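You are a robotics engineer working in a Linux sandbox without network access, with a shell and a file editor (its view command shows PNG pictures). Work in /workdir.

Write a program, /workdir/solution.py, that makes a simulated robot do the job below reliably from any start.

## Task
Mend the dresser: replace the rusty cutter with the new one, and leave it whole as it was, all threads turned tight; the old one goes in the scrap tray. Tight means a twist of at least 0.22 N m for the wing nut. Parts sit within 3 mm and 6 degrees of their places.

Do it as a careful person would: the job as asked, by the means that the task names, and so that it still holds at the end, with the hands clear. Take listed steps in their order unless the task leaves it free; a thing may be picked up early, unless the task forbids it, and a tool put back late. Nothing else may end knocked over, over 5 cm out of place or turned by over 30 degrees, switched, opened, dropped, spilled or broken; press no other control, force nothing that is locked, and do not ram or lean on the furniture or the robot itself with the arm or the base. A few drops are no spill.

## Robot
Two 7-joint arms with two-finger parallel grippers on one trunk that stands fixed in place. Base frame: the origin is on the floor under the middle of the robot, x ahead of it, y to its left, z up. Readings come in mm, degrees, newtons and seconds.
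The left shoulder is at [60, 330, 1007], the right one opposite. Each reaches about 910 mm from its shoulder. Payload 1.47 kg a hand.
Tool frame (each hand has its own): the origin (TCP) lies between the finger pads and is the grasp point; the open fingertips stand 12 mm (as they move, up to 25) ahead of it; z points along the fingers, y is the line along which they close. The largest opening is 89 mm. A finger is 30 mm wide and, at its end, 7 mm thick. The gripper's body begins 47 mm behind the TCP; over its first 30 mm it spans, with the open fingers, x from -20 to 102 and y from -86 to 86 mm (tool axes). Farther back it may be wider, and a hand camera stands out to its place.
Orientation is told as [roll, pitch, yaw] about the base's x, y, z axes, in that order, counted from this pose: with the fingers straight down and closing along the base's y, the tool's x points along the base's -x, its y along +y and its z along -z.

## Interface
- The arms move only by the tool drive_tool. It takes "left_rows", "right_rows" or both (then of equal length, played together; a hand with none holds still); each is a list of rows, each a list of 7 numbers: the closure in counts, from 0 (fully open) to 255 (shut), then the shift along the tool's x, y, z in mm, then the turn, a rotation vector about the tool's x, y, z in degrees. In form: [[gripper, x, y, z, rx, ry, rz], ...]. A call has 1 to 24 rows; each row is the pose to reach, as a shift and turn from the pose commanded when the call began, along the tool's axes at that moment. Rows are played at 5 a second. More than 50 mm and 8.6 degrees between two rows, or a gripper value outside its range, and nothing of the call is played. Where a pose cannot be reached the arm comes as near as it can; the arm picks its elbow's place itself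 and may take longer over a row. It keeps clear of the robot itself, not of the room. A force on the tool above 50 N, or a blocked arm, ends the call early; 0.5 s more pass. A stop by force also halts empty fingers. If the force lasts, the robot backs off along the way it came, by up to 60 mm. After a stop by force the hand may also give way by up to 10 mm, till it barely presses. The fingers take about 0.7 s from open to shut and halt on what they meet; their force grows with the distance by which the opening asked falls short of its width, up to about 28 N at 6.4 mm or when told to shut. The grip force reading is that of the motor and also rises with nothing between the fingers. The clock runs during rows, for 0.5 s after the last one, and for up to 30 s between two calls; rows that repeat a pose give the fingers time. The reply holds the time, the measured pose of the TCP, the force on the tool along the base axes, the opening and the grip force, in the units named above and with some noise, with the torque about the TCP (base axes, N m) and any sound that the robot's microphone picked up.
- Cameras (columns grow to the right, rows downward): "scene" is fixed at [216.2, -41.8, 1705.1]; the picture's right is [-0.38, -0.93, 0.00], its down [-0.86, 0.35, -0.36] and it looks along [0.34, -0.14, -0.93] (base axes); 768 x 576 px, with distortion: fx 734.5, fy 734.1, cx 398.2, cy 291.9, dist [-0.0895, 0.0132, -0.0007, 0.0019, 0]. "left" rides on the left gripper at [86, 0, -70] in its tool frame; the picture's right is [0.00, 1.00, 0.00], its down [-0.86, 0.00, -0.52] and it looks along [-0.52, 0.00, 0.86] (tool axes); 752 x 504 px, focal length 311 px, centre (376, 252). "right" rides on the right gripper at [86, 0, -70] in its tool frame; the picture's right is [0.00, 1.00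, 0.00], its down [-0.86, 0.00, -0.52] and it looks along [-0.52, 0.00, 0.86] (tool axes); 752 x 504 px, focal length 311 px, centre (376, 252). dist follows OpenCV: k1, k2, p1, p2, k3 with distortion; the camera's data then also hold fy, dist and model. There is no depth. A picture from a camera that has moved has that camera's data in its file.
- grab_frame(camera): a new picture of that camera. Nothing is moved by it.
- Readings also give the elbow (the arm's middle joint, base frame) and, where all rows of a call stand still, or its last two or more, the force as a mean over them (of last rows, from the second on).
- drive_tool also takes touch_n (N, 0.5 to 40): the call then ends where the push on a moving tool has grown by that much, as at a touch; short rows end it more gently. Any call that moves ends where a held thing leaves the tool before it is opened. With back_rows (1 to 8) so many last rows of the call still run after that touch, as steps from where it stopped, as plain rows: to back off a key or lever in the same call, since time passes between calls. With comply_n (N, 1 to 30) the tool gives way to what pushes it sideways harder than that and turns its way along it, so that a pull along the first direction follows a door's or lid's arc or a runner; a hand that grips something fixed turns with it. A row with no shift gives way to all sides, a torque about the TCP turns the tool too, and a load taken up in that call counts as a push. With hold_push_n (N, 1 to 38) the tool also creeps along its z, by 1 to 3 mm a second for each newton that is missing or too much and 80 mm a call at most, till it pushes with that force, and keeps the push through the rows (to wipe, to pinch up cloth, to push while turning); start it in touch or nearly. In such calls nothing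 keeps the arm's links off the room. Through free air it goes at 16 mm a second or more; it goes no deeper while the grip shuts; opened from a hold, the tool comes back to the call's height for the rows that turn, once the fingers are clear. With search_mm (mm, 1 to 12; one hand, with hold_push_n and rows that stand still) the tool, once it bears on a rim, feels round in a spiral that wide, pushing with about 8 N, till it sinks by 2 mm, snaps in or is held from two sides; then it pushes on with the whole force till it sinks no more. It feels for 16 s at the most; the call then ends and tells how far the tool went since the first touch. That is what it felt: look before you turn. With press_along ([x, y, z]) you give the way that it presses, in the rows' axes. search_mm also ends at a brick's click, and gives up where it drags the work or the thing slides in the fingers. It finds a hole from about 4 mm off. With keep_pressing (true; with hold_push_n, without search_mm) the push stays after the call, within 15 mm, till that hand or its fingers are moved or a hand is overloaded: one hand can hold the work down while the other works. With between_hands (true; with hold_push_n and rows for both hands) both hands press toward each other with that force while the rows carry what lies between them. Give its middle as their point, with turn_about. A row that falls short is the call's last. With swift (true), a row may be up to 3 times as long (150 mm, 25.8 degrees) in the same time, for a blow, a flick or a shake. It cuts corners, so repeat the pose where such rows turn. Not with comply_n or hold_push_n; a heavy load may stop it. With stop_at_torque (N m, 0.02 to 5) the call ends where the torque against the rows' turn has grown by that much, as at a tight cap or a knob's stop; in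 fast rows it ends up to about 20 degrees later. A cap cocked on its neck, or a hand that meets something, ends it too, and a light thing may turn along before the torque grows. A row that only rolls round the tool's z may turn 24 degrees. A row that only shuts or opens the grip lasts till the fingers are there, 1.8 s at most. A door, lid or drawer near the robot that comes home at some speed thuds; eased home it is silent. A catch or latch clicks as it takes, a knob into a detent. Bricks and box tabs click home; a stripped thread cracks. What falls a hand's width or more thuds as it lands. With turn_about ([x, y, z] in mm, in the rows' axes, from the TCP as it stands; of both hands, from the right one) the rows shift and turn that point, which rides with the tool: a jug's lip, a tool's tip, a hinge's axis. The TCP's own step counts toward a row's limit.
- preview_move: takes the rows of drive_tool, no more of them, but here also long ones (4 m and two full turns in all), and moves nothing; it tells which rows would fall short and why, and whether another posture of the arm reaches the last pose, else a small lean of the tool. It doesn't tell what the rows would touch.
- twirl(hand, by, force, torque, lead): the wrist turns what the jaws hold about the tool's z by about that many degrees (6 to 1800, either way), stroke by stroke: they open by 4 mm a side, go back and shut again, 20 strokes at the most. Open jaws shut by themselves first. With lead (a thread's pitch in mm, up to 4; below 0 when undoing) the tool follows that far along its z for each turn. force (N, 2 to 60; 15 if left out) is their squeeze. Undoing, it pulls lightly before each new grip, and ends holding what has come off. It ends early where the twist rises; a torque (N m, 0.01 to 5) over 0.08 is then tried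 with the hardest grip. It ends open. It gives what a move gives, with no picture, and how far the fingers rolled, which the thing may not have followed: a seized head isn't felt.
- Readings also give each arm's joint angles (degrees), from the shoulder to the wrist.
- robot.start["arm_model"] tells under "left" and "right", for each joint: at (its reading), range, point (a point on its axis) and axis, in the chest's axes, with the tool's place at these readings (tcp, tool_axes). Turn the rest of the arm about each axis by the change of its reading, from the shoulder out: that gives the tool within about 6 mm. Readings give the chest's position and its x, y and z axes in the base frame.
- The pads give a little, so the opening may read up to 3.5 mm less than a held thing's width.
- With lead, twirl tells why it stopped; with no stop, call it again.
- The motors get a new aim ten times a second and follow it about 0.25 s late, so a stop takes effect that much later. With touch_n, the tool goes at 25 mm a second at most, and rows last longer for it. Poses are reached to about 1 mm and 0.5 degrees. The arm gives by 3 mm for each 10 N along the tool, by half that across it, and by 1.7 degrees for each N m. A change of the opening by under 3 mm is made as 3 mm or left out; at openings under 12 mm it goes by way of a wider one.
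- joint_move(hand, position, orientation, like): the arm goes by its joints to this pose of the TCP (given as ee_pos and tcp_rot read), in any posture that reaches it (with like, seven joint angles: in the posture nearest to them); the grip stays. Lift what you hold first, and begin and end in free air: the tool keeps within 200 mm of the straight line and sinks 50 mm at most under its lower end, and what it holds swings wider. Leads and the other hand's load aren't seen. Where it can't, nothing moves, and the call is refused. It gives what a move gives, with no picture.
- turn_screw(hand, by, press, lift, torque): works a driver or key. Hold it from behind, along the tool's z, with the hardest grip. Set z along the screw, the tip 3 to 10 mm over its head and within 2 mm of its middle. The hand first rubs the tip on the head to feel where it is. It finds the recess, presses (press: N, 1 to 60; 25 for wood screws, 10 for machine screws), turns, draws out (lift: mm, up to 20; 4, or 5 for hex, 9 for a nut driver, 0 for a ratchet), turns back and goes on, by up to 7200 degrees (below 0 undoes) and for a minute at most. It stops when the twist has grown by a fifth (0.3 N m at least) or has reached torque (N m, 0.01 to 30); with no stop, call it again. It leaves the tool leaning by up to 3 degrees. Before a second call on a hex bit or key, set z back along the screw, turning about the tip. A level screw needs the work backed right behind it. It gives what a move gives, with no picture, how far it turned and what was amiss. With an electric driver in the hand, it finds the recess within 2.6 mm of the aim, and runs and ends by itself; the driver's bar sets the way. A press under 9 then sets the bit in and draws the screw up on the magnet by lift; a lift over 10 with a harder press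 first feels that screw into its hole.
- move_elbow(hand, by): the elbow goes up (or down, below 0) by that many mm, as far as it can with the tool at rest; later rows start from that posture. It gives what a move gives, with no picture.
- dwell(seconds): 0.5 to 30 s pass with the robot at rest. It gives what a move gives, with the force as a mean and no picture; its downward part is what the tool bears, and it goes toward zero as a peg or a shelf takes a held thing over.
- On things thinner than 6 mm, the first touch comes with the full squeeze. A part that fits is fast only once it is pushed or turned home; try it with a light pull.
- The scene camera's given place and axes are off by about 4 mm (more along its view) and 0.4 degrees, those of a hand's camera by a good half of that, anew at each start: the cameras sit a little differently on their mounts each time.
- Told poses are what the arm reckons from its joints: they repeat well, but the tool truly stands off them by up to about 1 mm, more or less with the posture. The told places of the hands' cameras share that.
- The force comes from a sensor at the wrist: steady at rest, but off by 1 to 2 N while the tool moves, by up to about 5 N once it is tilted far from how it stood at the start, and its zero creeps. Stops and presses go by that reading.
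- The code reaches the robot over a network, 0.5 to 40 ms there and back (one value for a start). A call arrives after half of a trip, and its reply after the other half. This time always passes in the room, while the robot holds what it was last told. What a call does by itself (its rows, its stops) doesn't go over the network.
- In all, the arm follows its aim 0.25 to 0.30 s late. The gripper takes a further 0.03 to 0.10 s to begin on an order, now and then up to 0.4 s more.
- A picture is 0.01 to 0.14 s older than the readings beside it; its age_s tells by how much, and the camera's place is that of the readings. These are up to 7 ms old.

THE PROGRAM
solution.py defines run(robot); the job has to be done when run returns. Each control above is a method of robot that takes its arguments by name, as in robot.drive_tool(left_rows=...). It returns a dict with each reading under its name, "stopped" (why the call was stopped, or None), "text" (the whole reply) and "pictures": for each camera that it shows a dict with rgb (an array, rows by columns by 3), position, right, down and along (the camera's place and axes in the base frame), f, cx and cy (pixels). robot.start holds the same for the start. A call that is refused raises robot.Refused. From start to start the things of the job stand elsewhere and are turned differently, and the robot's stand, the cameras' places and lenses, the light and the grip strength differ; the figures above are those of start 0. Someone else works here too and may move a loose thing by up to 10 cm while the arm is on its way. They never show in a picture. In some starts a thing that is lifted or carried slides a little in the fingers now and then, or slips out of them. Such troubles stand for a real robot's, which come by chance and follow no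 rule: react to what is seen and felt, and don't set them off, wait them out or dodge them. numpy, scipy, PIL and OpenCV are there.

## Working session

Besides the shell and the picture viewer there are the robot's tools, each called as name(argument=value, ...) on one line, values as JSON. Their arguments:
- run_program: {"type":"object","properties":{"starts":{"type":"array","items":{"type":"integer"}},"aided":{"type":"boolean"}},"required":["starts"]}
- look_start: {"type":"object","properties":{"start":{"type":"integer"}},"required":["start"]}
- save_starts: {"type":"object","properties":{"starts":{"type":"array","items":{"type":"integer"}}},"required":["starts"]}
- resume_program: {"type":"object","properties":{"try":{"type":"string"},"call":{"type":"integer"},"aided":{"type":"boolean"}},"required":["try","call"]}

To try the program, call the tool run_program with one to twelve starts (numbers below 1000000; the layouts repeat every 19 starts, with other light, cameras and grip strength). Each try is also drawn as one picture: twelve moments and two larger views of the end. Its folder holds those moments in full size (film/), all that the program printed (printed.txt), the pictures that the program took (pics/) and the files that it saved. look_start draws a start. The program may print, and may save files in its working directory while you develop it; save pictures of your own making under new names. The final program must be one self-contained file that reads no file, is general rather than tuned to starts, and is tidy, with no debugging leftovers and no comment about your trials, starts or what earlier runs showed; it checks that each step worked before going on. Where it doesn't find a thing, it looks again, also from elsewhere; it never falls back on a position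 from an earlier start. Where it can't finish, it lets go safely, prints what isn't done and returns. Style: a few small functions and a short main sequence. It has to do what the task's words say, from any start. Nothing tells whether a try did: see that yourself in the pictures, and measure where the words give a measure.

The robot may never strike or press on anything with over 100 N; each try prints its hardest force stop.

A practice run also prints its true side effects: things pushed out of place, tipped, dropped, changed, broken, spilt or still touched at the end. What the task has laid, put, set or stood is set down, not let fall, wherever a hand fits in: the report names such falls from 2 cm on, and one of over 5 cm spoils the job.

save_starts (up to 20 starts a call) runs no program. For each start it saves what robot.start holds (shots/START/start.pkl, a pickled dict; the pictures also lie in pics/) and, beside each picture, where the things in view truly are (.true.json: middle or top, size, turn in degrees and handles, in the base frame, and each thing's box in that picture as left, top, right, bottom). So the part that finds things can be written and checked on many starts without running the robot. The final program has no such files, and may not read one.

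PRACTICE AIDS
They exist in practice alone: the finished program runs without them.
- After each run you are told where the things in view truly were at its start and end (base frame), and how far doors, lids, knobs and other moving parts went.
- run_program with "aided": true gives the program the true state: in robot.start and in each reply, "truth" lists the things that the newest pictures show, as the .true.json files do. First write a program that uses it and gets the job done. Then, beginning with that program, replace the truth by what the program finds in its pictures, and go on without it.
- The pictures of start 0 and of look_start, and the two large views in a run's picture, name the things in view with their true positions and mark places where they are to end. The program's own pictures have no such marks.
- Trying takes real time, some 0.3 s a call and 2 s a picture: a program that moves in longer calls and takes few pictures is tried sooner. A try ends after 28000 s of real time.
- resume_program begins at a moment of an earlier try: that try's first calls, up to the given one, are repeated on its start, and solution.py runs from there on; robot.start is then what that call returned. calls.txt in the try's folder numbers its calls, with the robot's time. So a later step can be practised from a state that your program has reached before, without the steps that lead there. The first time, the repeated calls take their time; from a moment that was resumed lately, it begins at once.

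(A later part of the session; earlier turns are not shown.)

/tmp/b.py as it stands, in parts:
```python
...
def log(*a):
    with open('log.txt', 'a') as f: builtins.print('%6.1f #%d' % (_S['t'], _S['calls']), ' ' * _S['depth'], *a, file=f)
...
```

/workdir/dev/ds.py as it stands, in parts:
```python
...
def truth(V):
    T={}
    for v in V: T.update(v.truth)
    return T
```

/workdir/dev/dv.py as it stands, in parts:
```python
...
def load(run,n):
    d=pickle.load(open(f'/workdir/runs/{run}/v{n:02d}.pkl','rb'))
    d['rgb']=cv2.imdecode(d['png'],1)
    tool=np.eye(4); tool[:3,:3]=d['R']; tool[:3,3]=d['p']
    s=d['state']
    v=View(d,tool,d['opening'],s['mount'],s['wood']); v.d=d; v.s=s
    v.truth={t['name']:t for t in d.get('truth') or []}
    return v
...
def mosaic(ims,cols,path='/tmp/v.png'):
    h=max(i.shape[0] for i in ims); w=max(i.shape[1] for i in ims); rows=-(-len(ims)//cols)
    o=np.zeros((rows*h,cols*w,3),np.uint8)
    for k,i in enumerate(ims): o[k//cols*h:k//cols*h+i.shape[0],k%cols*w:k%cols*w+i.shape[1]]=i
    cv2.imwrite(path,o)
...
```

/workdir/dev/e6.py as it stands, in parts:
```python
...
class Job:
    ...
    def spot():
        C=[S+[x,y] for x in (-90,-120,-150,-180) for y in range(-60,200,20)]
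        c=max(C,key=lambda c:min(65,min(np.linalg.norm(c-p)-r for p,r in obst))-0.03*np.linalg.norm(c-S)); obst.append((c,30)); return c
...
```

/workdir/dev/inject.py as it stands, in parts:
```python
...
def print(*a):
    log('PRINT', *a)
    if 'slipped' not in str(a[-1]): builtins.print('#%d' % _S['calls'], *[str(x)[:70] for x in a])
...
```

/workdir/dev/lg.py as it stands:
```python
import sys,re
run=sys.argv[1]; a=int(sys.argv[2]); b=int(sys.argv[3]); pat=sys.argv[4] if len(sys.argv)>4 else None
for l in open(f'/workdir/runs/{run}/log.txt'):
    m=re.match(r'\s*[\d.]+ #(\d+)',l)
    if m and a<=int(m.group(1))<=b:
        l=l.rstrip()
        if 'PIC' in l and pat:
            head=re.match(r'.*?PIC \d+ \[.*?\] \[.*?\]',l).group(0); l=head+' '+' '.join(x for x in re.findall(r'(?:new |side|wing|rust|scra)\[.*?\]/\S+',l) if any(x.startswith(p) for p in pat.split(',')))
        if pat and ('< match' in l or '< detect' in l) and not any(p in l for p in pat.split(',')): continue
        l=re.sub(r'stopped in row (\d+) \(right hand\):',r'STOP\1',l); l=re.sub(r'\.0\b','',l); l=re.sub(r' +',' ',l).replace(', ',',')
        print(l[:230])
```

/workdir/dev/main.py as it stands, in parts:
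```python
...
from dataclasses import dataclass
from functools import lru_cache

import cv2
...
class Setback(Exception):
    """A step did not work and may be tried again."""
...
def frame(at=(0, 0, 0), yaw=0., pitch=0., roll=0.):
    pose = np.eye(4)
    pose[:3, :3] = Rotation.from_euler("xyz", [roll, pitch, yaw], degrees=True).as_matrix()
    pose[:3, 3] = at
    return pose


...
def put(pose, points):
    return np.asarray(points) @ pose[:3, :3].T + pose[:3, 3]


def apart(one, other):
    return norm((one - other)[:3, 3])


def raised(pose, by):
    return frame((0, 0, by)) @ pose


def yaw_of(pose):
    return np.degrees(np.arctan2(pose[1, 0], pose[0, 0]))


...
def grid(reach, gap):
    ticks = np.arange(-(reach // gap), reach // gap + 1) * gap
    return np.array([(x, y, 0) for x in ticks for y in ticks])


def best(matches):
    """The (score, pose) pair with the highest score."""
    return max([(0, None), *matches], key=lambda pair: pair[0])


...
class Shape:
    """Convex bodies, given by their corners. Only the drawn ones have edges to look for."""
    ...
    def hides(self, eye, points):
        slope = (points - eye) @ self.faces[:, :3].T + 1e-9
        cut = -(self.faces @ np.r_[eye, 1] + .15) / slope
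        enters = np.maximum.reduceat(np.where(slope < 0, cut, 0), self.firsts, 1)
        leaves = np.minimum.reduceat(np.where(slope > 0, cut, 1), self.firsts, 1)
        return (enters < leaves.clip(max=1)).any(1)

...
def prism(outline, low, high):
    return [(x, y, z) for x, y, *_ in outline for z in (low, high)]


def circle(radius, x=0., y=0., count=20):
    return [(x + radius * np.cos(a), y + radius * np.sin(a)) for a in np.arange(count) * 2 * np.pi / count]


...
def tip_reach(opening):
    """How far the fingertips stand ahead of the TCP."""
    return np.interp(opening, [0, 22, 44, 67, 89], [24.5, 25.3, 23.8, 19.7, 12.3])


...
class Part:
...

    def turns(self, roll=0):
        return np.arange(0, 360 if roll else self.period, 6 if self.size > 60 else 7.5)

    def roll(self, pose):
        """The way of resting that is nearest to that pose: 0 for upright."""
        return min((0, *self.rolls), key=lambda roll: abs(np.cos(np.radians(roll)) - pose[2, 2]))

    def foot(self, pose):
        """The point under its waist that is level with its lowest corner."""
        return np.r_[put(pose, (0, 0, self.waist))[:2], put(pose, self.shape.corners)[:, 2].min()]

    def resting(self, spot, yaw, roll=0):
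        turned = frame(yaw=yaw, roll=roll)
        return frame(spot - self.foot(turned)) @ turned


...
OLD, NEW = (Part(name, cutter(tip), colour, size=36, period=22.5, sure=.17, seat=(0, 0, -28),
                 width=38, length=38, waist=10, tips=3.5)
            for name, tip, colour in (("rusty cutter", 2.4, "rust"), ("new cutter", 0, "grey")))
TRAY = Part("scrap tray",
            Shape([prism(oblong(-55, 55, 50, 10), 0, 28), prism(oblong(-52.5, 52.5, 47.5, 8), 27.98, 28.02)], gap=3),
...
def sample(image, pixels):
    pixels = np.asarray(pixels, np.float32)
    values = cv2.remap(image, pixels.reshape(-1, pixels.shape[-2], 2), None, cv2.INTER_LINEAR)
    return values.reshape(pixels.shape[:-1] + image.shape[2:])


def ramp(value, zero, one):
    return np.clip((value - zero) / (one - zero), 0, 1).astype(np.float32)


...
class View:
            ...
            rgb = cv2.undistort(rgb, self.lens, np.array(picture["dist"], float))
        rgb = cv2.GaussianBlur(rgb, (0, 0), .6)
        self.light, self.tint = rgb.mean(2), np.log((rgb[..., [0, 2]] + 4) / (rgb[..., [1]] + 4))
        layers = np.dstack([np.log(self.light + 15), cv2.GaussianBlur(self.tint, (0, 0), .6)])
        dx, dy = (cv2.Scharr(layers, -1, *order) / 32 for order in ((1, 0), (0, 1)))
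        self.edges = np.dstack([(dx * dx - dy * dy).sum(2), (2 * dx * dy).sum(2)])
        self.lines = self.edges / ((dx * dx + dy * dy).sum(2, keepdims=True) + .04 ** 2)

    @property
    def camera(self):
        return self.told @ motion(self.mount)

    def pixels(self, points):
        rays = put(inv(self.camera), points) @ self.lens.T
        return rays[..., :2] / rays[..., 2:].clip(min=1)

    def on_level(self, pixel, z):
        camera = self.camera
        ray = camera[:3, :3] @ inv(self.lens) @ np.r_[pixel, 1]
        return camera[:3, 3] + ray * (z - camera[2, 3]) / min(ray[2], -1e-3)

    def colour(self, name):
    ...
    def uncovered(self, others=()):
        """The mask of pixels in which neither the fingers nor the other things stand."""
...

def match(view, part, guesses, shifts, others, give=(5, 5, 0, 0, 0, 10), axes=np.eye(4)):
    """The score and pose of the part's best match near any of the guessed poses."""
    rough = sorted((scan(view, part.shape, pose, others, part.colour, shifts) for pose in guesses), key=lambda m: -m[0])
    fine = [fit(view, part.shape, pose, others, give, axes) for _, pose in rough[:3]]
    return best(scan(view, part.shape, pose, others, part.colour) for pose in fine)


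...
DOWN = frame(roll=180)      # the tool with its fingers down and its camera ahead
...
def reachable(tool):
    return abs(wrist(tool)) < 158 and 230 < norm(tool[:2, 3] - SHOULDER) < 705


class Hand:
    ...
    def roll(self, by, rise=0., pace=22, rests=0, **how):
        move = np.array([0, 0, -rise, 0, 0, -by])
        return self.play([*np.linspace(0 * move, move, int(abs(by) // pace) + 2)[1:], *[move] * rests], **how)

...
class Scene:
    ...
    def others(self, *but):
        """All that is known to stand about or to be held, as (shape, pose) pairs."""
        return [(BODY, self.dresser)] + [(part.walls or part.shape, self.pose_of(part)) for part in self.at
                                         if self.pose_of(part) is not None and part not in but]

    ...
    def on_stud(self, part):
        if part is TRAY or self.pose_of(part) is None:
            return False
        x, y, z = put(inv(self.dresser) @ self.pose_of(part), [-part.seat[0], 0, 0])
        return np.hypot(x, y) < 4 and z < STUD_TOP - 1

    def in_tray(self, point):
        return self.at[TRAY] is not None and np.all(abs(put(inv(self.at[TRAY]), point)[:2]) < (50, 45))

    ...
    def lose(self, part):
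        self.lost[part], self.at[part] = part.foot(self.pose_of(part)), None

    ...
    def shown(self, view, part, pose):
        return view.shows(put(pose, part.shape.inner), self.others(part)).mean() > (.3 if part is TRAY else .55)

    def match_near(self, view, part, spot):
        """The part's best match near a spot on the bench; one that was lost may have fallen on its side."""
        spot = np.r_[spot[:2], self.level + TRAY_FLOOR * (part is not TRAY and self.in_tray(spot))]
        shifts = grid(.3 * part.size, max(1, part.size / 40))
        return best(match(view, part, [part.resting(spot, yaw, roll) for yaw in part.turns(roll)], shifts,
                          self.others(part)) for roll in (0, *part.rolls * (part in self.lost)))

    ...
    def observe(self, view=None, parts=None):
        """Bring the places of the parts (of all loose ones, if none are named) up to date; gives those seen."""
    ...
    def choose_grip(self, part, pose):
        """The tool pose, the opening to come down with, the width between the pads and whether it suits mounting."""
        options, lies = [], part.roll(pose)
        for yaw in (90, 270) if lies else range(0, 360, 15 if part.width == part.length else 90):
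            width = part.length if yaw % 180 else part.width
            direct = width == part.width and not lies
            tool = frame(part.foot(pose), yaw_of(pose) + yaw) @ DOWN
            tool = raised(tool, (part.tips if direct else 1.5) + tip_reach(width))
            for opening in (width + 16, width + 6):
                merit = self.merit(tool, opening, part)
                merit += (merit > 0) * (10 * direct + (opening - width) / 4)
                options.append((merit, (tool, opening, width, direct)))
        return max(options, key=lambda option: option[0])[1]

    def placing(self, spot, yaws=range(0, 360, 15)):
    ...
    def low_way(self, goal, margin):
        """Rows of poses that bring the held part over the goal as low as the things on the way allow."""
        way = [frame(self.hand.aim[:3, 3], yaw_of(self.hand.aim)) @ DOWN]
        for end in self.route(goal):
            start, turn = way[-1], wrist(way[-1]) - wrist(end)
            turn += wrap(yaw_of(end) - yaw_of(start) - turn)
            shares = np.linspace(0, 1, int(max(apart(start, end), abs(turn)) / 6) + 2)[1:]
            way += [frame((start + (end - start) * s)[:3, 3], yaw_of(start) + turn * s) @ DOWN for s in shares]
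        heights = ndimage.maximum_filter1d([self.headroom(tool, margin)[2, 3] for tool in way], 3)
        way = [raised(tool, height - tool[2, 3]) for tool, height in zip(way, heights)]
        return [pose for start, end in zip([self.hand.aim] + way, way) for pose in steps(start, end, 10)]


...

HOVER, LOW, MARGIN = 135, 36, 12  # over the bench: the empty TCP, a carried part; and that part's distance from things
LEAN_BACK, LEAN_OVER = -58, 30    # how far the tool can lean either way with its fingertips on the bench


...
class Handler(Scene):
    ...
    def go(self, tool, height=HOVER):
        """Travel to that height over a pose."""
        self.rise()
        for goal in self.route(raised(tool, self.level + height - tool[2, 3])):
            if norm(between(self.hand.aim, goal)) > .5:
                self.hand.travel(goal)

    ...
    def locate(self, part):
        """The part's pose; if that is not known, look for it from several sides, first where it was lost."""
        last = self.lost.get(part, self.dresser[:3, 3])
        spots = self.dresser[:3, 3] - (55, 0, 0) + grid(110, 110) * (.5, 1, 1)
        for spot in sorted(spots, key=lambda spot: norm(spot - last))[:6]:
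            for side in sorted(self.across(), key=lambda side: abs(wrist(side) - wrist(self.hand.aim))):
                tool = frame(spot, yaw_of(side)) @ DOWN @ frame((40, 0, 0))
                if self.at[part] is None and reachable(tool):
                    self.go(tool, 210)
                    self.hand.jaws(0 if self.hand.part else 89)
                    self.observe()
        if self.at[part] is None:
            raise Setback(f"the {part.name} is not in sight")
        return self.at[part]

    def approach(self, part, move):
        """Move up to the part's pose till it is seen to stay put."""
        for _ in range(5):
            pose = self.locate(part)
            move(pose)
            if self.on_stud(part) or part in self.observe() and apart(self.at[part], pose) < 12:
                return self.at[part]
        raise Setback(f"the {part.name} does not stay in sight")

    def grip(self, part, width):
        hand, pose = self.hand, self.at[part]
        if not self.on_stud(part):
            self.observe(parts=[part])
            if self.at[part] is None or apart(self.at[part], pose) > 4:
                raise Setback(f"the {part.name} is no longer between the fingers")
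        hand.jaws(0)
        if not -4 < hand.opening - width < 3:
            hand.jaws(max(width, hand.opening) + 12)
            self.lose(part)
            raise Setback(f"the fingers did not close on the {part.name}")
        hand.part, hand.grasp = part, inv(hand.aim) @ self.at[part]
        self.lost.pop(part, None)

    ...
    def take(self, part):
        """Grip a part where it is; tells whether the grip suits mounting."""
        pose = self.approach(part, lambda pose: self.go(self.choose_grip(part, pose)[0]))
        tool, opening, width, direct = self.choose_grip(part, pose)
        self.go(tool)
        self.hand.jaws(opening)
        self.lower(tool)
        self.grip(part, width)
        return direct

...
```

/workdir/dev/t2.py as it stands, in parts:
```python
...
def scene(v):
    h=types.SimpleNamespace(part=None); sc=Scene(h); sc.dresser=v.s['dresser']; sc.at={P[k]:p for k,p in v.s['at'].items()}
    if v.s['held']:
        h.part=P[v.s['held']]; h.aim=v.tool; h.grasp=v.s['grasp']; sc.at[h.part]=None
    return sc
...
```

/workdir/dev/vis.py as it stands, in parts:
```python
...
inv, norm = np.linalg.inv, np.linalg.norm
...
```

```bash
cd /workdir/dev && cp main.py main_v3.py && python3 - <<'E'
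s=open('main.py').read()
def rep(a,b):
    global s
    assert s.count(a)==1,(s.count(a),a)
    s=s.replace(a,b)
rep("from functools import lru_cache\n","from functools import cached_property, lru_cache\nfrom itertools import product\n")
rep('''    def turns(self, roll=0):
''','''    @property
    def round(self):
        return self.period < 90

    def turns(self, roll=0):
''')
rep("width=38, length=38, waist=10, tips=3.5)","width=38, length=38, waist=10, tips=3.5, rolls=(90,))")
rep('''TRAY = Part("scrap tray",''','''DRUM = Shape([prism(circle(17), 1, 19)])
TRAY = Part("scrap tray",''')
rep('''    def pixels(self, points):
''','''    @cached_property
    def corners(self):
        """How dense with corners the picture is at each pixel, from 0 to 1."""
        return ramp(np.sqrt(cv2.cornerMinEigenVal(np.log(self.light + 15), 5).clip(min=0)), .02, .13)

    def pixels(self, points):
''')
rep('''def match(view, part, guesses, shifts, others, give=(5, 5, 0, 0, 0, 10), axes=np.eye(4)):
    """The score and pose of the part's best match near any of the guessed poses."""
''','''def match_teeth(view, guesses, shifts, others):
    """The best match of a cutter on its side: its rows of teeth make a patch full of corners, with few round it."""
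    teeth = np.array([(x, y, z) for x, y in circle(18, count=36) for z in (2, 6, 10, 14, 18)])
    halo, free, found = (teeth[::2] - DRUM.middle) * (1.28, 1.28, 1.9) + DRUM.middle, view.uncovered(others), []
    for pose in guesses:
        eye, moves = put(inv(pose), view.camera[:3, 3]), view.pixels(pose[:3, 3] + shifts) - view.pixels(pose[:3, 3])
        beside = ~DRUM.hides(eye, 2 * (DRUM.middle + (halo - DRUM.middle) / 1.2) - eye)
        inside, outside = (sample(np.where(free, view.corners, np.float32(hidden)),
                                  view.pixels(put(pose, points)) + moves[:, None]).mean(1)
                           for points, hidden in ((teeth[~DRUM.hides(eye, teeth)], .5), (halo[beside], 0)))
        found.append(((inside - outside).max() - .6, frame(shifts[(inside - outside).argmax()]) @ pose))
    return best(found)


def match(view, part, guesses, shifts, others, give=(5, 5, 0, 0, 0, 10), axes=np.eye(4)):
    """The score and pose of the part's best match near any of the guessed poses."""
    if part.round and part.roll(guesses[0]):
        return match_teeth(view, guesses, shifts, others)
''')
rep('''        for yaw in (90, 270) if lies else range(0, 360, 15 if part.width == part.length else 90):
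            width = part.length if yaw % 180 else part.width
            direct = width == part.width and not lies
            tool = frame(part.foot(pose), yaw_of(pose) + yaw) @ DOWN
            tool = raised(tool, (part.tips if direct else 1.5) + tip_reach(width))
            for opening in (width + 16, width + 6):
                merit = self.merit(tool, opening, part)
                merit += (merit > 0) * (10 * direct + (opening - width) / 4)
                options.append((merit, (tool, opening, width, direct)))
        return max(options, key=lambda option: option[0])[1]
''','''        tips = max(1.5, put(pose, (0, 0, part.waist))[2] - part.foot(pose)[2] - 9) if lies else part.tips
        for yaw, aside in product(range(0, 360, 15), (0, -9, 9)):
            tool = frame(part.foot(pose), yaw_of(pose) + yaw) @ DOWN @ frame((aside, 0, 0))
            square = yaw % 180 == 90 if lies else part.round or yaw % 180 == 0
            direct = square and not (lies or aside)
            x, y, _ = put(inv(tool) @ pose, part.shape.edges[:, 0]).T
            width = part.width if direct else 2 * abs(y[abs(x) < 15]).max()
            tool = raised(tool, tips + tip_reach(width))
            for opening in (width + 16, width + 6) * int(width > 15):
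                merit = self.merit(tool, opening, part)
                merit += (merit > 0) * (10 * direct + 5 * square + 4 * (yaw % 90 == 0) * (not part.round or lies > 0)
                                        + 3 * (not aside) + (opening - width) / 4)
                options.append((merit, (tool, opening, width, direct)))
        return max(options, key=lambda option: option[0])[1]
''')
rep("for tool in way], 3)","for tool in way], 9)")
rep('''        for spot in sorted(spots, key=lambda spot: norm(spot - last))[:6]:
''','''        for spot in [last, *sorted(spots, key=lambda spot: norm(spot - last))[:6]]:
''')
rep('''                tool = frame(spot, yaw_of(side)) @ DOWN @ frame((40, 0, 0))
                if self.at[part] is None and reachable(tool):
                    self.go(tool, 210)
''','''                tool = frame((*spot[:2], self.level + SEARCH), yaw_of(side)) @ DOWN @ frame((40, 0, 0))
                if self.at[part] is None and self.merit(tool, 89, part) > 0:
                    self.go(tool, SEARCH)
''')
rep('''HOVER, LOW, MARGIN = 135, 36, 12  # over the bench: the empty TCP, a carried part; and that part's distance from things
LEAN_BACK, LEAN_OVER = -58, 30    # how far the tool can lean either way with its fingertips on the bench
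''','''HOVER, SEARCH = 135, 210        # the TCP's height over the bench between things, and when looking for one
LOW, MARGIN = 36, 12            # a carried part's least height over the bench, and its distance from things
LEAN_BACK, LEAN_OVER = -58, 30  # how far the tool can lean either way with its fingertips on the bench
''')
rep('''        """Move up to the part's pose till it is seen to stay put."""
''','''        """Move up to the part's pose till it is seen to stay put, from elsewhere if it does not show from there."""
''')
rep('''            if self.on_stud(part) or part in self.observe() and apart(self.at[part], pose) < 12:
                return self.at[part]
        raise Setback(f"the {part.name} does not stay in sight")

    def grip(self, part, width):
        hand, pose = self.hand, self.at[part]
        if not self.on_stud(part):
''','''            if not self.on_stud(part) and part not in self.observe() and self.at[part] is not None:
                self.lose(part)
            if norm(part.foot(self.locate(part)) - part.foot(pose)) < 12:
                return self.at[part]
        raise Setback(f"the {part.name} does not stay in its place")

    def grip(self, part, width, direct=True):
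        """Shut the fingers on the part; in a grip that is not direct, it may turn between them."""
        hand, pose = self.hand, self.at[part]
        if direct and not self.on_stud(part) and not part.roll(pose):
''')
rep("if not -4 < hand.opening - width < 3:","if not (width - 4 if direct else 5) < hand.opening < width + 3:")
rep("        self.grip(part, width)\n        return direct","        self.grip(part, width, direct)\n        return direct")
open('main.py','w').write(s)
E
cat > t7.py <<'E'
from t2 import *
import time
for run,part,ns in (('023_start3',NEW,range(14,26)),('023_start4',OLD,range(8,20))):
    out=[]
    for n in ns:
        v=load(run,n); t=v.truth.get(part.name)
        if not t: continue
        sc=scene(v); c=np.array(t['centre'],float); sc.lost[part]=c; t0=time.time()
        s,p=sc.match_near(v,part,c+(2,-3,0))
        out.append('%.2f/%.0f/%.0f/r%d'%(s,norm(part.foot(p)[:2]-c[:2]),yaw_of(p),part.roll(p)) if p is not None else '-')
    print(*out,time.time()-t0)
E
python3 t7.py
```

```text
0.15/2/90/r90 0.25/1/-90/r90 0.24/4/-98/r90 0.22/4/-90/r90 0.14/3/-98/r90 0.24/1/-98/r90 0.16/2/90/r90 0.26/2/90/r90 0.26/3/-98/r90 0.09/5/0/r90 0.11/1/-90/r90 0.22/1/-83/r90 0.5710656642913818
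0.03/5/-172/r90 0.26/2/-172/r90 0.04/9/15/r90 0.30/1/0/r90 0.01/7/-165/r90 0.26/1/0/r90 0.02/7/-15/r90 0.29/1/8/r90 0.08/7/-172/r90 0.29/2/-172/r90 0.12/6/8/r90 0.34/1/180/r90 0.5651135444641113
```

```bash
cd /workdir/dev && python3 - <<'E'
s=open('main.py').read()
a=s.index("def match_teeth"); b=s.index("def match(view")
s=s[:a]+'''def match_teeth(view, guesses, shifts, others):
    """The best match of a cutter on its side: its rows of teeth make a patch full of corners, with few round it."""
    teeth = np.array([(x, y, z) for x, y in circle(18, count=36) for z in (2, 6, 10, 14, 18)])
    halo = np.array([(x, 0, 10 + z) for x in np.arange(-24, 25, 4) for z in np.arange(-20, 21, 4)
                     if abs(x) > 22 or abs(z) > 18])
    free, found = view.uncovered(others), []
    for pose in guesses:
        facing = teeth[~DRUM.hides(put(inv(pose), view.camera[:3, 3]), teeth)]
        moves = (view.pixels(pose[:3, 3] + shifts) - view.pixels(pose[:3, 3]))[:, None]
        inside, outside = (sample(np.where(free, view.corners, unknown), view.pixels(put(pose, points)) + moves).mean(1)
                           for points, unknown in ((facing, .5), (halo, 0)))
        found.append(((inside - outside).max() - .6, frame(shifts[(inside - outside).argmax()]) @ pose))
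    return best(found)


'''+s[b:]
open('main.py','w').write(s)
E
python3 t7.py
cat > t8.py <<'E'
from t2 import *
out=[]
for run in ('023_start6','023_start8','023_start23','023_start10','023_start5','023_start1'):
    for n in range(4,26,2):
        try: v=load(run,n)
        except: continue
        if v.s['dresser'] is None or len(v.s['at'])<4: continue
        sc=scene(v)
        for part in (OLD,NEW):
            t=v.truth.get(part.name)
            if t and t['tilt'] in (0,180) and t['centre'][2]<780 and v.s['held']!=part.name:
                c=np.array(t['centre'],float); spot=np.r_[c[:2]+(2,-3),sc.level+4*sc.in_tray(c)]
                if sc.shown(v,part,part.resting(spot,0,0)):
                    r=[match(v,part,[part.resting(spot,y,roll) for y in part.turns(roll)],grid(10.8,1),sc.others(part))[0] for roll in (0,90)]
                    out.append('%.2f/%.2f'%tuple(r))
print(*out)
E
python3 t8.py
```

```text
0.19/5/-90/r90 0.28/0/90/r90 0.33/1/-90/r90 0.24/5/-90/r90 0.16/2/-90/r90 0.31/2/-90/r90 0.15/4/-98/r90 0.30/2/90/r90 0.37/4/90/r90 0.12/2/-90/r90 0.14/4/90/r90 0.30/1/-83/r90 1.0138647556304932
0.05/4/-172/r90 0.29/3/8/r90 0.07/10/-172/r90 0.36/1/-172/r90 0.01/5/8/r90 0.29/1/0/r90 0.08/9/-8/r90 0.37/1/8/r90 0.08/5/8/r90 0.33/1/0/r90 0.12/6/180/r90 0.37/0/8/r90 1.0215668678283691
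0.26/0.00 0.35/0.00 0.51/0.00 0.32/0.00 0.22/0.00 0.54/0.00 0.17/0.00 0.39/0.00 0.60/0.00 0.37/0.00 0.47/0.00 0.44/0.00 0.29/0.01 0.60/0.00 0.39/0.00 0.49/0.00 0.65/0.00 0.45/0.00 0.21/0.03 0.28/0.00 0.40/0.00 0.56/0.00 0.48/0.00 0.16/0.00 0.57/0.00 0.27/0.00 0.41/0.00 0.43/0.00 0.47/0.01 0.25/0.00 0.51/0.00 0.56/0.00 0.41/0.00 0.48/0.00 0.36/0.00 0.51/0.00 0.35/0.00 0.21/0.00 0.45/0.01 0.50/0.00 0.45/0.00 0.41/0.00 0.39/0.00 0.42/0.00
```

```bash
cd /workdir/dev && sed -i 's/^ORDER = .*/ORDER = [NEW, NEW, PLATE, NEW]/' x2.py && cat main.py x2.py hooks.py > ../solution.py && python3 -c "import ast;ast.parse(open('../solution.py').read())"
```

```text
(no output)
```

run_program(starts=[2,7], aided=true)

```text
start 2: the program ran to its end; ended at 573 s after 254 calls; force stops 0; side effects: none; picture: runs/024_start2/film.png
truly, at the start (base frame, mm): new cutter middle [453.0, -342.0, 770.0], turned -50.0 degrees; side plate middle [560.0, -230.0, 828.0], turned -90.0 degrees; wing nut middle [560.0, -248.0, 842.0], turned -90.0 degrees; rusty cutter middle [560.0, -248.0, 814.0], turned -90.0 degrees; scrap tray top [563.0, -367.0, 764.0], turned 110.0 degrees; microfibre cloth middle [571.0, 179.0, 763.0], its own corners [[397.0, 340.0, 763.0], [412.0, 16.0, 764.0], [735.0, 25.0, 763.0], [720.0, 348.0, 765.0]], 100% lying open; scrap tray middle [563.0, -367.0, 774.0], turned 110.0 degrees
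truly, at the end (base frame, mm): new cutter middle [410.0, -269.0, 770.0], turned -11.0 degrees; side plate middle [439.0, -78.0, 764.0], turned -75.0 degrees; wing nut middle [399.0, -177.0, 770.0], turned 93.0 degrees; rusty cutter middle [560.0, -248.0, 814.0], turned -90.0 degrees; scrap tray top [563.0, -367.0, 764.0], turned 110.0 degrees; scrap tray middle [563.0, -367.0, 774.0], turned 110.0 degrees; leaflet middle [782.0, -211.0, 893.0], turned -97.0 degrees
t=254 #115 topple failed the new cutter slipped from the fingers
t=294 #134 after ([410.0, -269.0, 770.0], -23.0, 0) <[ 408.7 -268.2  759.5] y0.5 t0.0>
t=338 #154 topple failed stopped in row 13 (right hand): the arm was blocked (forearm on something outside); the commanded pose is now 
t=368 #169 Setback: the new cutter slipped from the fingers
t=372 #171 after ([409.0, -269.0, 770.0], -11.0, 0) None
t=390 #178 topple failed the side plate slipped from the fingers
t=437 #196 after ([439.0, -78.0, 764.0], -75.0, 0) <[438.5 -77.1 759.5] y-74.8 t0.0>
t=491 #223 toppled new cutter ([433.0, -242.0, 778.0], 0.0, 90) None
t=534 #236 Setback: the new cutter slipped from the fingers
t=573 #254 after ([410.0, -269.0, 770.0], -11.0, 180) <[ 409.  -267.7  759.5] y-0.1 t0.0>

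start 7: the program ran to its end; ended at 764 s after 330 calls; force stops 0; side effects: none; picture: runs/024_start7/film.png
truly, at the start (base frame, mm): new cutter middle [545.0, -94.0, 770.0], turned -84.0 degrees; side plate middle [610.0, -180.0, 828.0], turned -90.0 degrees; wing nut middle [610.0, -198.0, 842.0], turned -90.0 degrees; rusty cutter middle [610.0, -198.0, 814.0], turned -90.0 degrees; scrap tray top [635.0, -312.0, 764.0], turned -90.0 degrees; scrap tray middle [635.0, -312.0, 774.0], turned -90.0 degrees; microfibre cloth middle [621.0, 229.0, 763.0], its own corners [[447.0, 390.0, 763.0], [462.0, 66.0, 764.0], [785.0, 75.0, 763.0], [770.0, 398.0, 765.0]], 100% lying open
truly, at the end (base frame, mm): new cutter middle [460.0, -80.0, 770.0], turned -120.0 degrees; side plate middle [491.0, -220.0, 764.0], turned -134.0 degrees; wing nut middle [450.0, -301.0, 770.0], turned 67.0 degrees; rusty cutter middle [610.0, -198.0, 814.0], turned -90.0 degrees; scrap tray top [635.0, -312.0, 764.0], turned -90.0 degrees; scrap tray middle [635.0, -312.0, 774.0], turned -90.0 degrees; microfibre cloth middle [621.0, 229.0, 763.0], its own corners [[447.0, 390.0, 763.0], [462.0, 66.0, 764.0], [785.0, 75.0, 763.0], [770.0, 398.0, 765.0]], 100% lying open; leaflet middle [826.0, -182.0, 893.0], turned -86.0 degrees
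t=286 #133 toppled new cutter ([455.0, 1.0, 779.0], 0.0, 90) None
t=319 #144 Setback: the new cutter slipped from the fingers
t=359 #162 after ([460.0, -79.0, 770.0], -30.0, 0) <[460.5 -80.3 760.2] y-7.6 t0.0>
t=414 #188 toppled new cutter ([452.0, 1.0, 778.0], -179.0, 90) None
t=524 #232 after ([460.0, -80.0, 770.0], 170.0, 0) <[460.7 -80.8 760.2] y12.6 t0.0>
t=546 #240 topple failed the side plate slipped from the fingers
t=592 #259 after ([491.0, -220.0, 764.0], -134.0, 0) <[ 492.5 -222.1  760.2] y-134.2 t0.0>
t=649 #286 toppled new cutter ([451.0, 2.0, 778.0], -180.0, 90) None
t=764 #330 after ([460.0, -80.0, 770.0], -120.0, 0) <[460.2 -81.  760.2] y15.2 t0.0>
```

```bash
cd /workdir/dev && python3 lg.py 024_start2 140 172 new | cut -c1-200; echo; python3 lg.py 024_start2 221 238 new| cut -c1-200; echo;  python3 lg.py 024_start7 132 146 new| cut -c1-200
```

```text
 308.8 #140 . drive [408.4,-268,787.7] [0,0,-104.6] F [-1.5,-0.3,3.3] M 0 o 37.1 el -194
 308.8 #140 < take = True
 308.8 #140 > set_down . [ 439.2 -232.6 759.5]
 308.8 #140 > carry . <[ 439.4 -232.9 787.2] y90.3 t180>
 312.2 #141 . drive [408.3,-268.8,823.5] [0,0,-104.6] F [0.4,-0.4,-0.9] M 0.01 o 37.1 el -187
 315.1 #142 . drive {'touch_n': 6} [438.9,-232.9,822.9] [-0.1,-0.2,-89.7] F [-0.4,-0.6,-1.4] M 0.01 o 37.1 el -200
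 315.1 #142 > touch_down . <[ 439.4 -232.9 787.2] y90.3 t180>
 319.6 #143 . drive {'touch_n': 3} [439.7,-233,787.8] [-0.1,-0.1,-89.8] F [-0.1,-0.8,0.2] M 0.02 o 37.1 el -193 STOP20 the force on the tool changed by as much as was asked; the commanded pose now lie
 320.7 #144 . drive {'touch_n': 3} [438.9,-232.8,787.6] [-0.1,-0.1,-89.7] F [0,-0.6,0.2] M 0.01 o 37.1 el -193 STOP3 the force on the tool changed by as much as was asked; the commanded pose now lies 
 321.8 #145 . drive [438.9,-232.8,787.6] [-0.1,-0.1,-89.7] F [-0.1,-0.6,-0.1] M 0.01 o 49.7 el -193
 323.6 #146 . drive [439,-233.8,894.6] [0,-0.2,-89.8] F [-0.1,-0.2,0] M 0 o 49.7 el -195
 323.6 #147 PIC 16 [439,-233.8,894.6] [0,-0.2,-89.8] new [439,-234,770]/-8/0
 323.6 #147 < match . new cutter = (0.34,<[ 438.7 -232.5 759.5] y14.2 t0>)
 323.6 #147 < set_down = <[ 438.7 -232.5 759.5] y14.2 t0>
 325.8 #148 . drive [439,-233.6,894.3] [-0.1,-0.2,-89.8] F [-0.5,-0.2,-0.3] M 0 o 52.6 el -195
 327.1 #149 . drive [438.5,-226.3,848.3] [0,-14.1,-90] F [0.2,-0.1,-0.5] M -0.01 o 52.6 el -157
 330.1 #150 . drive {'touch_n': 6} [438.4,-226.8,788.3] [0,-14,-90] F [0.2,0.1,0.1] M 0 o 52.6 el -143
 330.1 #151 PIC 17 [438.4,-226.8,788.3] [0,-14,-90] new [439,-234,770]/-8/0
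 330.1 #151 < match . new cutter = (0.42,<[ 438.5 -232. 759.5] y14 t0>)
 332.5 #152 . drive [438.4,-226.7,788.6] [0,-14,-90] F [-0.4,-0.2,0.2] M 0.01 o 37.1 el -143
 334.3 #153 . drive [437.9,-226.9,828.2] [0,-14,-90] F [-0.2,-0.5,-0.9] M 0.01 o 37.1 el -152
 338.2 #154 . drive [437.4,-249.4,815.6] [0.1,50.8,-90] F [0.2,0.1,-0.1] M 0.03 o 37.1 el -469 STOP13 the arm was blocked (forearm on something outside); the commanded pose is now the measured one
 338.2 #154 PRINT topple failed STOP13 the arm was blocked (forearm on something outside); the commanded pose is now the measured one
 338.2 #154 > recover .
 338.2 #154 < free_spot . = [ 409.4 -267.7 759.5]
 338.2 #154 > set_down . [ 409.4 -267.7 759.5]
 338.2 #154 > carry . <[ 409.5 -266.9 791.7] y90.3 t180>
 339.5 #155 . drive [437.5,-249.3,826.4] [0.1,50.8,-89.9] F [0.4,-0.5,-0.3] M 0.05 o 37.1 el -460
 343.8 #156 . drive {'touch_n': 6} [407.8,-266.8,826.8] [0,-0.2,-89.7] F [-0.1,-0.3,-1.2] M 0.01 o 37.1 el -207
 343.8 #156 > touch_down . <[ 409.5 -266.9 791.7] y90.3 t180>
 348.3 #157 . drive {'touch_n': 3} [408.2,-267.4,791.9] [0,-0.2,-89.7] F [0.2,-0.6,-1.3] M 0.01 o 37.1 el -222 STOP20 the force on the tool changed by as much as was asked; the commanded pose now lies
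 349.3 #158 . drive {'touch_n': 3} [408.2,-267.4,791.2] [0,-0.2,-89.6] F [0.2,-0.2,-1.5] M 0.01 o 36.7 el -223 STOP3 the force on the tool changed by as much as was asked; the commanded pose now lies 
 350.5 #159 . drive [408.2,-267.3,791.1] [0,-0.2,-89.6] F [0.3,-0.3,-0.4] M 0.01 o 48.2 el -223
 352.2 #160 . drive [408.3,-266.8,895.2] [0.1,-0.3,-89.7] F [-0.3,0.1,0.1] M -0.01 o 48.2 el -190
 352.2 #161 PIC 18 [408.3,-266.8,895.2] [0.1,-0.3,-89.7] new [409,-269,770]/-11/0
 352.2 #161 < match . new cutter = (0.31,<[ 408.2 -267.7 759.5] y11.1 t0>)
 352.2 #161 < set_down = <[ 408.2 -267.7 759.5] y11.1 t0>
 352.2 #161 > take . new cutter
 352.2 #161 < choose_grip . new cutter <[ 408.2 -267.7 759.5] y11.1 t0> = (<[ 408.2 -267.7 787.2] y86.1 t180>,54,38,True)
 355.5 #162 . joint [408.1,-267.6,894.6] [0.1,0.2,-94.1] F [-0.2,-1,-0.5] M 0.01 o 48.2 el -169
 355.5 #163 PIC 19 [408.1,-267.6,894.6] [0.1,0.2,-94.1] new [409,-269,770]/-11/0
 355.5 #163 < match . new cutter = (0.37,<[ 408.1 -267.8 759.5] y11.9 t0>)
 355.5 #163 < choose_grip . new cutter <[ 408.1 -267.8 759.5] y11.9 t0> = (<[ 408.1 -267.8 787.2] y86.9 t180>,54,38,True)
 358.6 #164 . joint [408.1,-267.8,894.7] [0.2,0.2,-93] F [-0.3,-0.7,0.2] M 0 o 48.2 el -171
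 359.6 #165 . drive [408.1,-267.8,894.7] [0.2,0.2,-93] F [-0.4,-0.8,0.1] M 0.01 o 54.4 el -171
 364.5 #166 . drive {'touch_n': 6} [407.2,-268.1,786.9] [0.1,0.2,-93.1] F [0.1,-1,0.2] M 0.01 o 54.4 el -198
 364.5 #167 PIC 20 [407.2,-268.1,786.9] [0.1,0.2,-93.1] new [409,-269,770]/-11/0
 364.5 #167 < match . new cutter = (0.42,<[ 408. -267.8 759.5] y11.7 t0>)
 366.5 #168 . drive [407.3,-267.9,787.2] [0.1,0.2,-93] F [0.2,-0.9,0.2] M 0.01 o 37.1 el -197
 366.5 #168 < take = True
 366.5 #168 < free_spot . = [ 409.4 -267.7 759.5]
 366.5 #168 > set_down . [ 409.4 -267.7 759.5]
 366.5 #168 > carry . <[ 409.5 -267.7 787.2] y90.3 t180>
 368.3 #169 . drive [407.5,-267.3,815.5] [0.1,-0.2,-93.1] F [-0.5,-0.8,0.4] M 0 o 0 el -188 STOP7 the held thing left the tool; the commanded pose is now the measured one
 368.3 #169 PRINT Setback: the new cutter slipped from the fingers
 368.3 #169 > recover .
 369.7 #170 . drive [407.6,-267.5,815.5] [0.1,-0.2,-93.1] F [0,-0.6,-0.2] M 0 o 29.9 el -188
 371.8 #171 . drive [407.5,-267.2,894.8] [0.2,-0.3,-93.1] F [0.1,-0.7,-0.2] M 0 o 29.9 el -171
 371.8 #171 PRINT after ([409,-269,770],-11,0) None
 371.8 #171 > take . side plate
 371.8 #171 < choose_grip . side plate <[418.3 -77.7 759.5] y-75 t0> = (<[418.3 -77.7 785.8] y105 t180>,46,30,True)
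 373.8 #172 . joint [417.8,-77.6,894] [-0.1,-0.3,-74.8] F [0.3,-1,-0.3] M 0 o 29.9 el -158

 488.4 #221 . drive [439,-254.9,894.4] [0.6,66,-89.5] F [0.4,0.6,1.3] M 0.06 o 50.8 el -287
 491.1 #222 . drive [439.3,-255.5,894.3] [0.2,0.1,-90.2] F [0.1,-0.2,-0.3] M 0.01 o 50.8 el -365
 491.1 #223 PIC 31 [439.3,-255.5,894.3] [0.2,0.1,-90.2] new [433,-242,778]/0/90
 491.1 #223 < match . new cutter = (0.05,<[ 577.1 -352.3 763.5] y0.4 t0>)
 491.1 #223 < match . new cutter = (0,None)
 491.1 #223 < match . new cutter = (0.08,<[ 426.4 -247.4 759.5] y7.8 t0>)
 491.1 #223 < match . new cutter = (0.06,<[ 432.2 -232.1 778.5] y0 t90>)
 491.1 #223 < match . new cutter = (0,None)
 491.1 #223 < match . new cutter = (0,None)
 491.1 #223 < match . new cutter = (0,None)
 491.1 #223 < match . new cutter = (0,None)
 491.1 #223 < match . new cutter = (0,None)
 491.1 #223 < detect . . new cutter = (0.08,<[ 426.4 -247.4 759.5] y7.8 t0>)
 491.1 #223 PRINT toppled new cutter ([433,-242,778],0,90) None
 491.1 #223 > take . new cutter
 498.5 #224 . joint [439.1,-197.5,969.6] [0,-0.3,-89.9] F [-0.1,-0.2,-0.7] M 0 o 50.8 el -174
 499.8 #225 . drive [439.1,-197.7,969.5] [0.1,0.2,-89.9] F [0.1,-0.1,-0.6] M 0 o 88.9 el -174
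 499.8 #226 PIC 32 [439.1,-197.7,969.5] [0.1,0.2,-89.9] new [433,-242,778]/0/90
 499.8 #226 < match . new cutter = (0.08,<[ 432. -247. 759.5] y16.9 t0>)
 499.8 #226 < match . new cutter = (0.13,<[ 433.9 -251.6 778.5] y-172.5 t90>)
 499.8 #226 < match . new cutter = (0.07,<[ 545.6 -363.8 763.5] y17.2 t0>)
 499.8 #226 < match . new cutter = (0,None)
 499.8 #226 < match . new cutter = (0.04,<[344.1 -71.4 759.5] y0.8 t0>)
 499.8 #226 < match . new cutter = (0,None)
 499.8 #226 < match . new cutter = (0.04,<[ 251.3 -119.2 759.5] y12.7 t0>)
 499.8 #226 < match . new cutter = (0,None)
 499.8 #226 < match . new cutter = (0,None)
 499.8 #226 < detect . . new cutter = (0.13,<[ 433.9 -251.6 778.5] y-172.5 t90>)
 509.1 #227 . joint [439.5,-277.4,969.3] [0,-0.1,90.3] F [0,-0.6,-0.4] M 0 o 88.9 el -133
 509.1 #228 PIC 33 [439.5,-277.4,969.3] [0,-0.1,90.3] new [433,-242,778]/0/90
 509.1 #228 < match . new cutter = (0.01,<[ 422.3 -231.6 759.5] y2.2 t0>)
 509.1 #228 < match . new cutter = (0.17,<[ 432.6 -249.4 778.5] y-172.5 t90>)
 509.1 #228 < match . new cutter = (0.07,<[319.2 -98.8 759.5] y16 t0>)
 509.1 #228 < match . new cutter = (0,None)
 509.1 #228 < match . new cutter = (0.06,<[ 252.1 -272.9 759.5] y0.5 t0>)
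 509.1 #228 < match . new cutter = (0,None)
 509.1 #228 < match . new cutter = (0.06,<[ 526.8 -332.4 763.5] y-0.1 t0>)
 509.1 #228 < match . new cutter = (0,None)
 509.1 #228 < match . new cutter = (0,None)
 509.1 #228 < detect . . new cutter = (0.17,<[ 432.6 -249.4 778.5] y-172.5 t90>)
 509.1 #228 < choose_grip . new cutter <[ 432.6 -249.4 778.5] y-172.5 t90> = (<[ 431.3 -239.5 793.7] y-82.5 t180>,54.05,38.05,False)
 517.1 #229 . joint [430.6,-239.3,894.5] [0.1,0.1,97.6] F [-0.2,-0.5,0] M 0 o 88.9 el -137
 517.1 #230 PIC 34 [430.6,-239.3,894.5] [0.1,0.1,97.6] new [433,-242,778]/0/90
 517.1 #230 < match . new cutter = (0,None)
 517.1 #230 < match . new cutter = (0.20,<[ 431. -250.4 778.5] y172.5 t90>)
 517.1 #230 < choose_grip . new cutter <[ 431. -250.4 778.5] y172.5 t90> = (<[ 432.3 -240.5 793.7] y-97.5 t180>,54.05,38.05,False)
 520.9 #231 . joint [431.7,-240.3,894.7] [0,0.1,82.4] F [0.3,-0.6,-0.2] M 0.01 o 88.9 el -132
 522.2 #232 . drive [431.7,-240.3,894.7] [0,0.1,82.4] F [0.2,-0.6,-0.1] M 0 o 53.6 el -132
 527 #233 . drive {'touch_n': 6} [431.8,-240.5,793.4] [0.1,0,82.4] F [-0.2,-0.4,-0.7] M 0 o 54 el -127
 528.4 #234 . drive [431.7,-240.5,793.4] [0.1,0.1,82.4] F [0.2,-0.6,-0.3] M 0 o 36.4 el -127
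 528.4 #234 < take = False
 528.4 #234 > stand_up . new cutter
 528.4 #234 > set_down . [ 409.4 -262.7 759.5]
 528.4 #234 > carry . <[ 409.4 -262.7 793.7] y90 t180>
 531.9 #235 . drive [431.9,-240.5,829.9] [0,0.1,82.5] F [0.2,-0.5,-1.3] M 0 o 36.4 el -132
 533.6 #236 . drive {'touch_n': 6} [429.1,-243,829.8] [-0.1,0,106.1] F [-0.4,-0.7,0] M 0 o 0 el -152 STOP6 the held thing left the tool; the commanded pose is now the measured one
 533.6 #236 PRINT Setback: the new cutter slipped from the fingers
 533.6 #236 > recover .
 534.7 #237 . drive [429.1,-243.1,829.7] [-0.1,0,106.1] F [-0.3,-0.2,-0.5] M 0.01 o 29.9 el -152
 536.7 #238 . drive [428.5,-242.8,895] [-0.1,0,106.1] F [0.3,-0.2,-0.4] M -0.01 o 29.9 el -152
 536.7 #238 > take . new cutter

 286.4 #132 . drive [460.7,-13.8,895.1] [0.1,0.1,-90.3] F [-0.3,0.5,-0.6] M 0 o 50.7 el -207
 286.4 #133 PIC 12 [460.7,-13.8,895.1] [0.1,0.1,-90.3] new [455,1,779]/0/90
 286.4 #133 < match . new cutter = (0.05,<[447.4 0.1 760.2] y14.4 t0>)
 286.4 #133 < match . new cutter = (0.04,<[456.2 -9.3 779.2] y180 t90>)
 286.4 #133 < match . new cutter = (0,None)
 286.4 #133 < match . new cutter = (0,None)
 286.4 #133 < match . new cutter = (0,None)
 286.4 #133 < match . new cutter = (0,None)
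 286.4 #133 < match . new cutter = (0.04,<[329.8 -36. 760.2] y13.9 t0>)
 286.4 #133 < match . new cutter = (0,None)
 286.4 #133 < match . new cutter = (0,None)
 286.4 #133 < detect . . new cutter = (0.05,<[447.4 0.1 760.2] y14.4 t0>)
 286.4 #133 PRINT toppled new cutter ([455,1,779],0,90) None
 286.4 #133 > take . new cutter
 294.9 #134 . joint [460.1,-36.3,970.3] [-0.1,0.1,90] F [-0.3,0.2,-0.5] M -0.01 o 50.7 el -146
 296.2 #135 . drive [460,-36.4,970.3] [-0.1,0.1,90] F [-0.2,0.1,-0.3] M -0.01 o 88.9 el -147
 296.2 #136 PIC 13 [460,-36.4,970.3] [-0.1,0.1,90] new [455,1,779]/0/90
 296.2 #136 < match . new cutter = (0.02,<[454.4 5.2 760.2] y1.1 t0>)
 296.2 #136 < match . new cutter = (0.25,<[457. 10.5 779.2] y0 t90>)
 296.2 #136 < match . new cutter = (0,None)
 296.2 #136 < match . new cutter = (0,None)
 296.2 #136 < match . new cutter = (0.05,<[810.1 43.7 760.2] y11.8 t0>)
 296.2 #136 < match . new cutter = (0,None)
 296.2 #136 < match . new cutter = (0.03,<[630.1 76.9 760.2] y1.1 t0>)
 296.2 #136 < match . new cutter = (0,None)
 296.2 #136 < match . new cutter = (0,None)
 296.2 #136 < detect . . new cutter = (0.25,<[457. 10.5 779.2] y0 t90>)
 296.2 #136 < choose_grip . new cutter <[457. 10.5 779.2] y0 t90> = (<[457. 0.5 794.4] y-90 t180>,54.05,38.05,False)
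 302.9 #137 . joint [456.5,0.1,895.3] [0,0.3,90] F [-0.1,0.7,-0.9] M 0.01 o 88.9 el -112
 302.9 #138 PIC 14 [456.5,0.1,895.3] [0,0.3,90] new [455,1,779]/0/90
 302.9 #138 < match . new cutter = (0.02,<[454.8 5.9 760.2] y8.7 t0>)
 302.9 #138 < match . new cutter = (0.23,<[456. 9.5 779.2] y0 t90>)
 302.9 #138 < choose_grip . new cutter <[456. 9.5 779.2] y0 t90> = (<[456. -0.5 794.4] y-90 t180>,54.05,38.05,False)
 305.9 #139 . joint [455.8,-0.1,895.7] [-0.1,0.1,90] F [0.1,0.8,-0.1] M -0.01 o 88.9 el -113
 307.1 #140 . drive [455.8,-0.1,895.7] [-0.1,0.1,90] F [0.1,0.8,-0.2] M -0.01 o 53.8 el -113
 311.9 #141 . drive {'touch_n': 6} [456,-0.4,794.4] [-0.1,0.2,90] F [0.2,0.4,-0.2] M 0 o 53.8 el -86
 313.1 #142 . drive [455.8,-0.6,794.4] [-0.1,0.2,90] F [-0.7,0.5,0.4] M 0 o 36.3 el -86
 313.1 #142 < take = False
 313.1 #142 > stand_up . new cutter
 313.1 #142 > set_down . [ 460.5 -140.5 760.2]
 313.1 #142 > carry . <[ 460.5 -140.5 794.4] y-90 t180>
 316.7 #143 . drive [456,-0.4,830.6] [-0.1,0.2,90] F [0.2,0,-1.8] M -0.01 o 36.3 el -95
 319.1 #144 . drive {'touch_n': 6} [457.7,-39.2,830.2] [-0.1,0.1,90] F [0.1,0.3,-0.3] M 0.01 o 0 el -102 STOP9 the held thing left the tool; the commanded pose is now the measured one
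 319.1 #144 PRINT Setback: the new cutter slipped from the fingers
 319.1 #144 > recover .
 320.4 #145 . drive [457.7,-39.2,830.2] [-0.1,0.1,90] F [-0.1,0.3,-0.3] M 0.01 o 30 el -102
 322.3 #146 . drive [457,-39.2,895.4] [-0.2,0.1,90] F [0.1,0.3,-0.4] M 0 o 30 el -120
 322.3 #146 > take . new cutter
```

```bash
cd /workdir/dev && cat > t9.py <<'E'
from t2 import *
ims=[]
for run,ns in (('024_start2',(31,32,33,34)),('024_start7',(12,13))):
  for n in ns:
    v=load(run,n); c=np.array(v.truth[NEW.name]['centre'],float)
    x,y=v.pixels(c).astype(int); x=np.clip(x,60,690); y=np.clip(y,60,440)
    f=lambda a: cv2.resize(a[y-60:y+60,x-60:x+60].copy(),None,fx=2,fy=2)
    ims.append(np.vstack([f(v.d['rgb'][...,::-1]),f(np.dstack([(v.corners*255).astype(np.uint8)]*3))]))
mosaic(ims,6)
E
python3 t9.py
```

```text
(no output)
```

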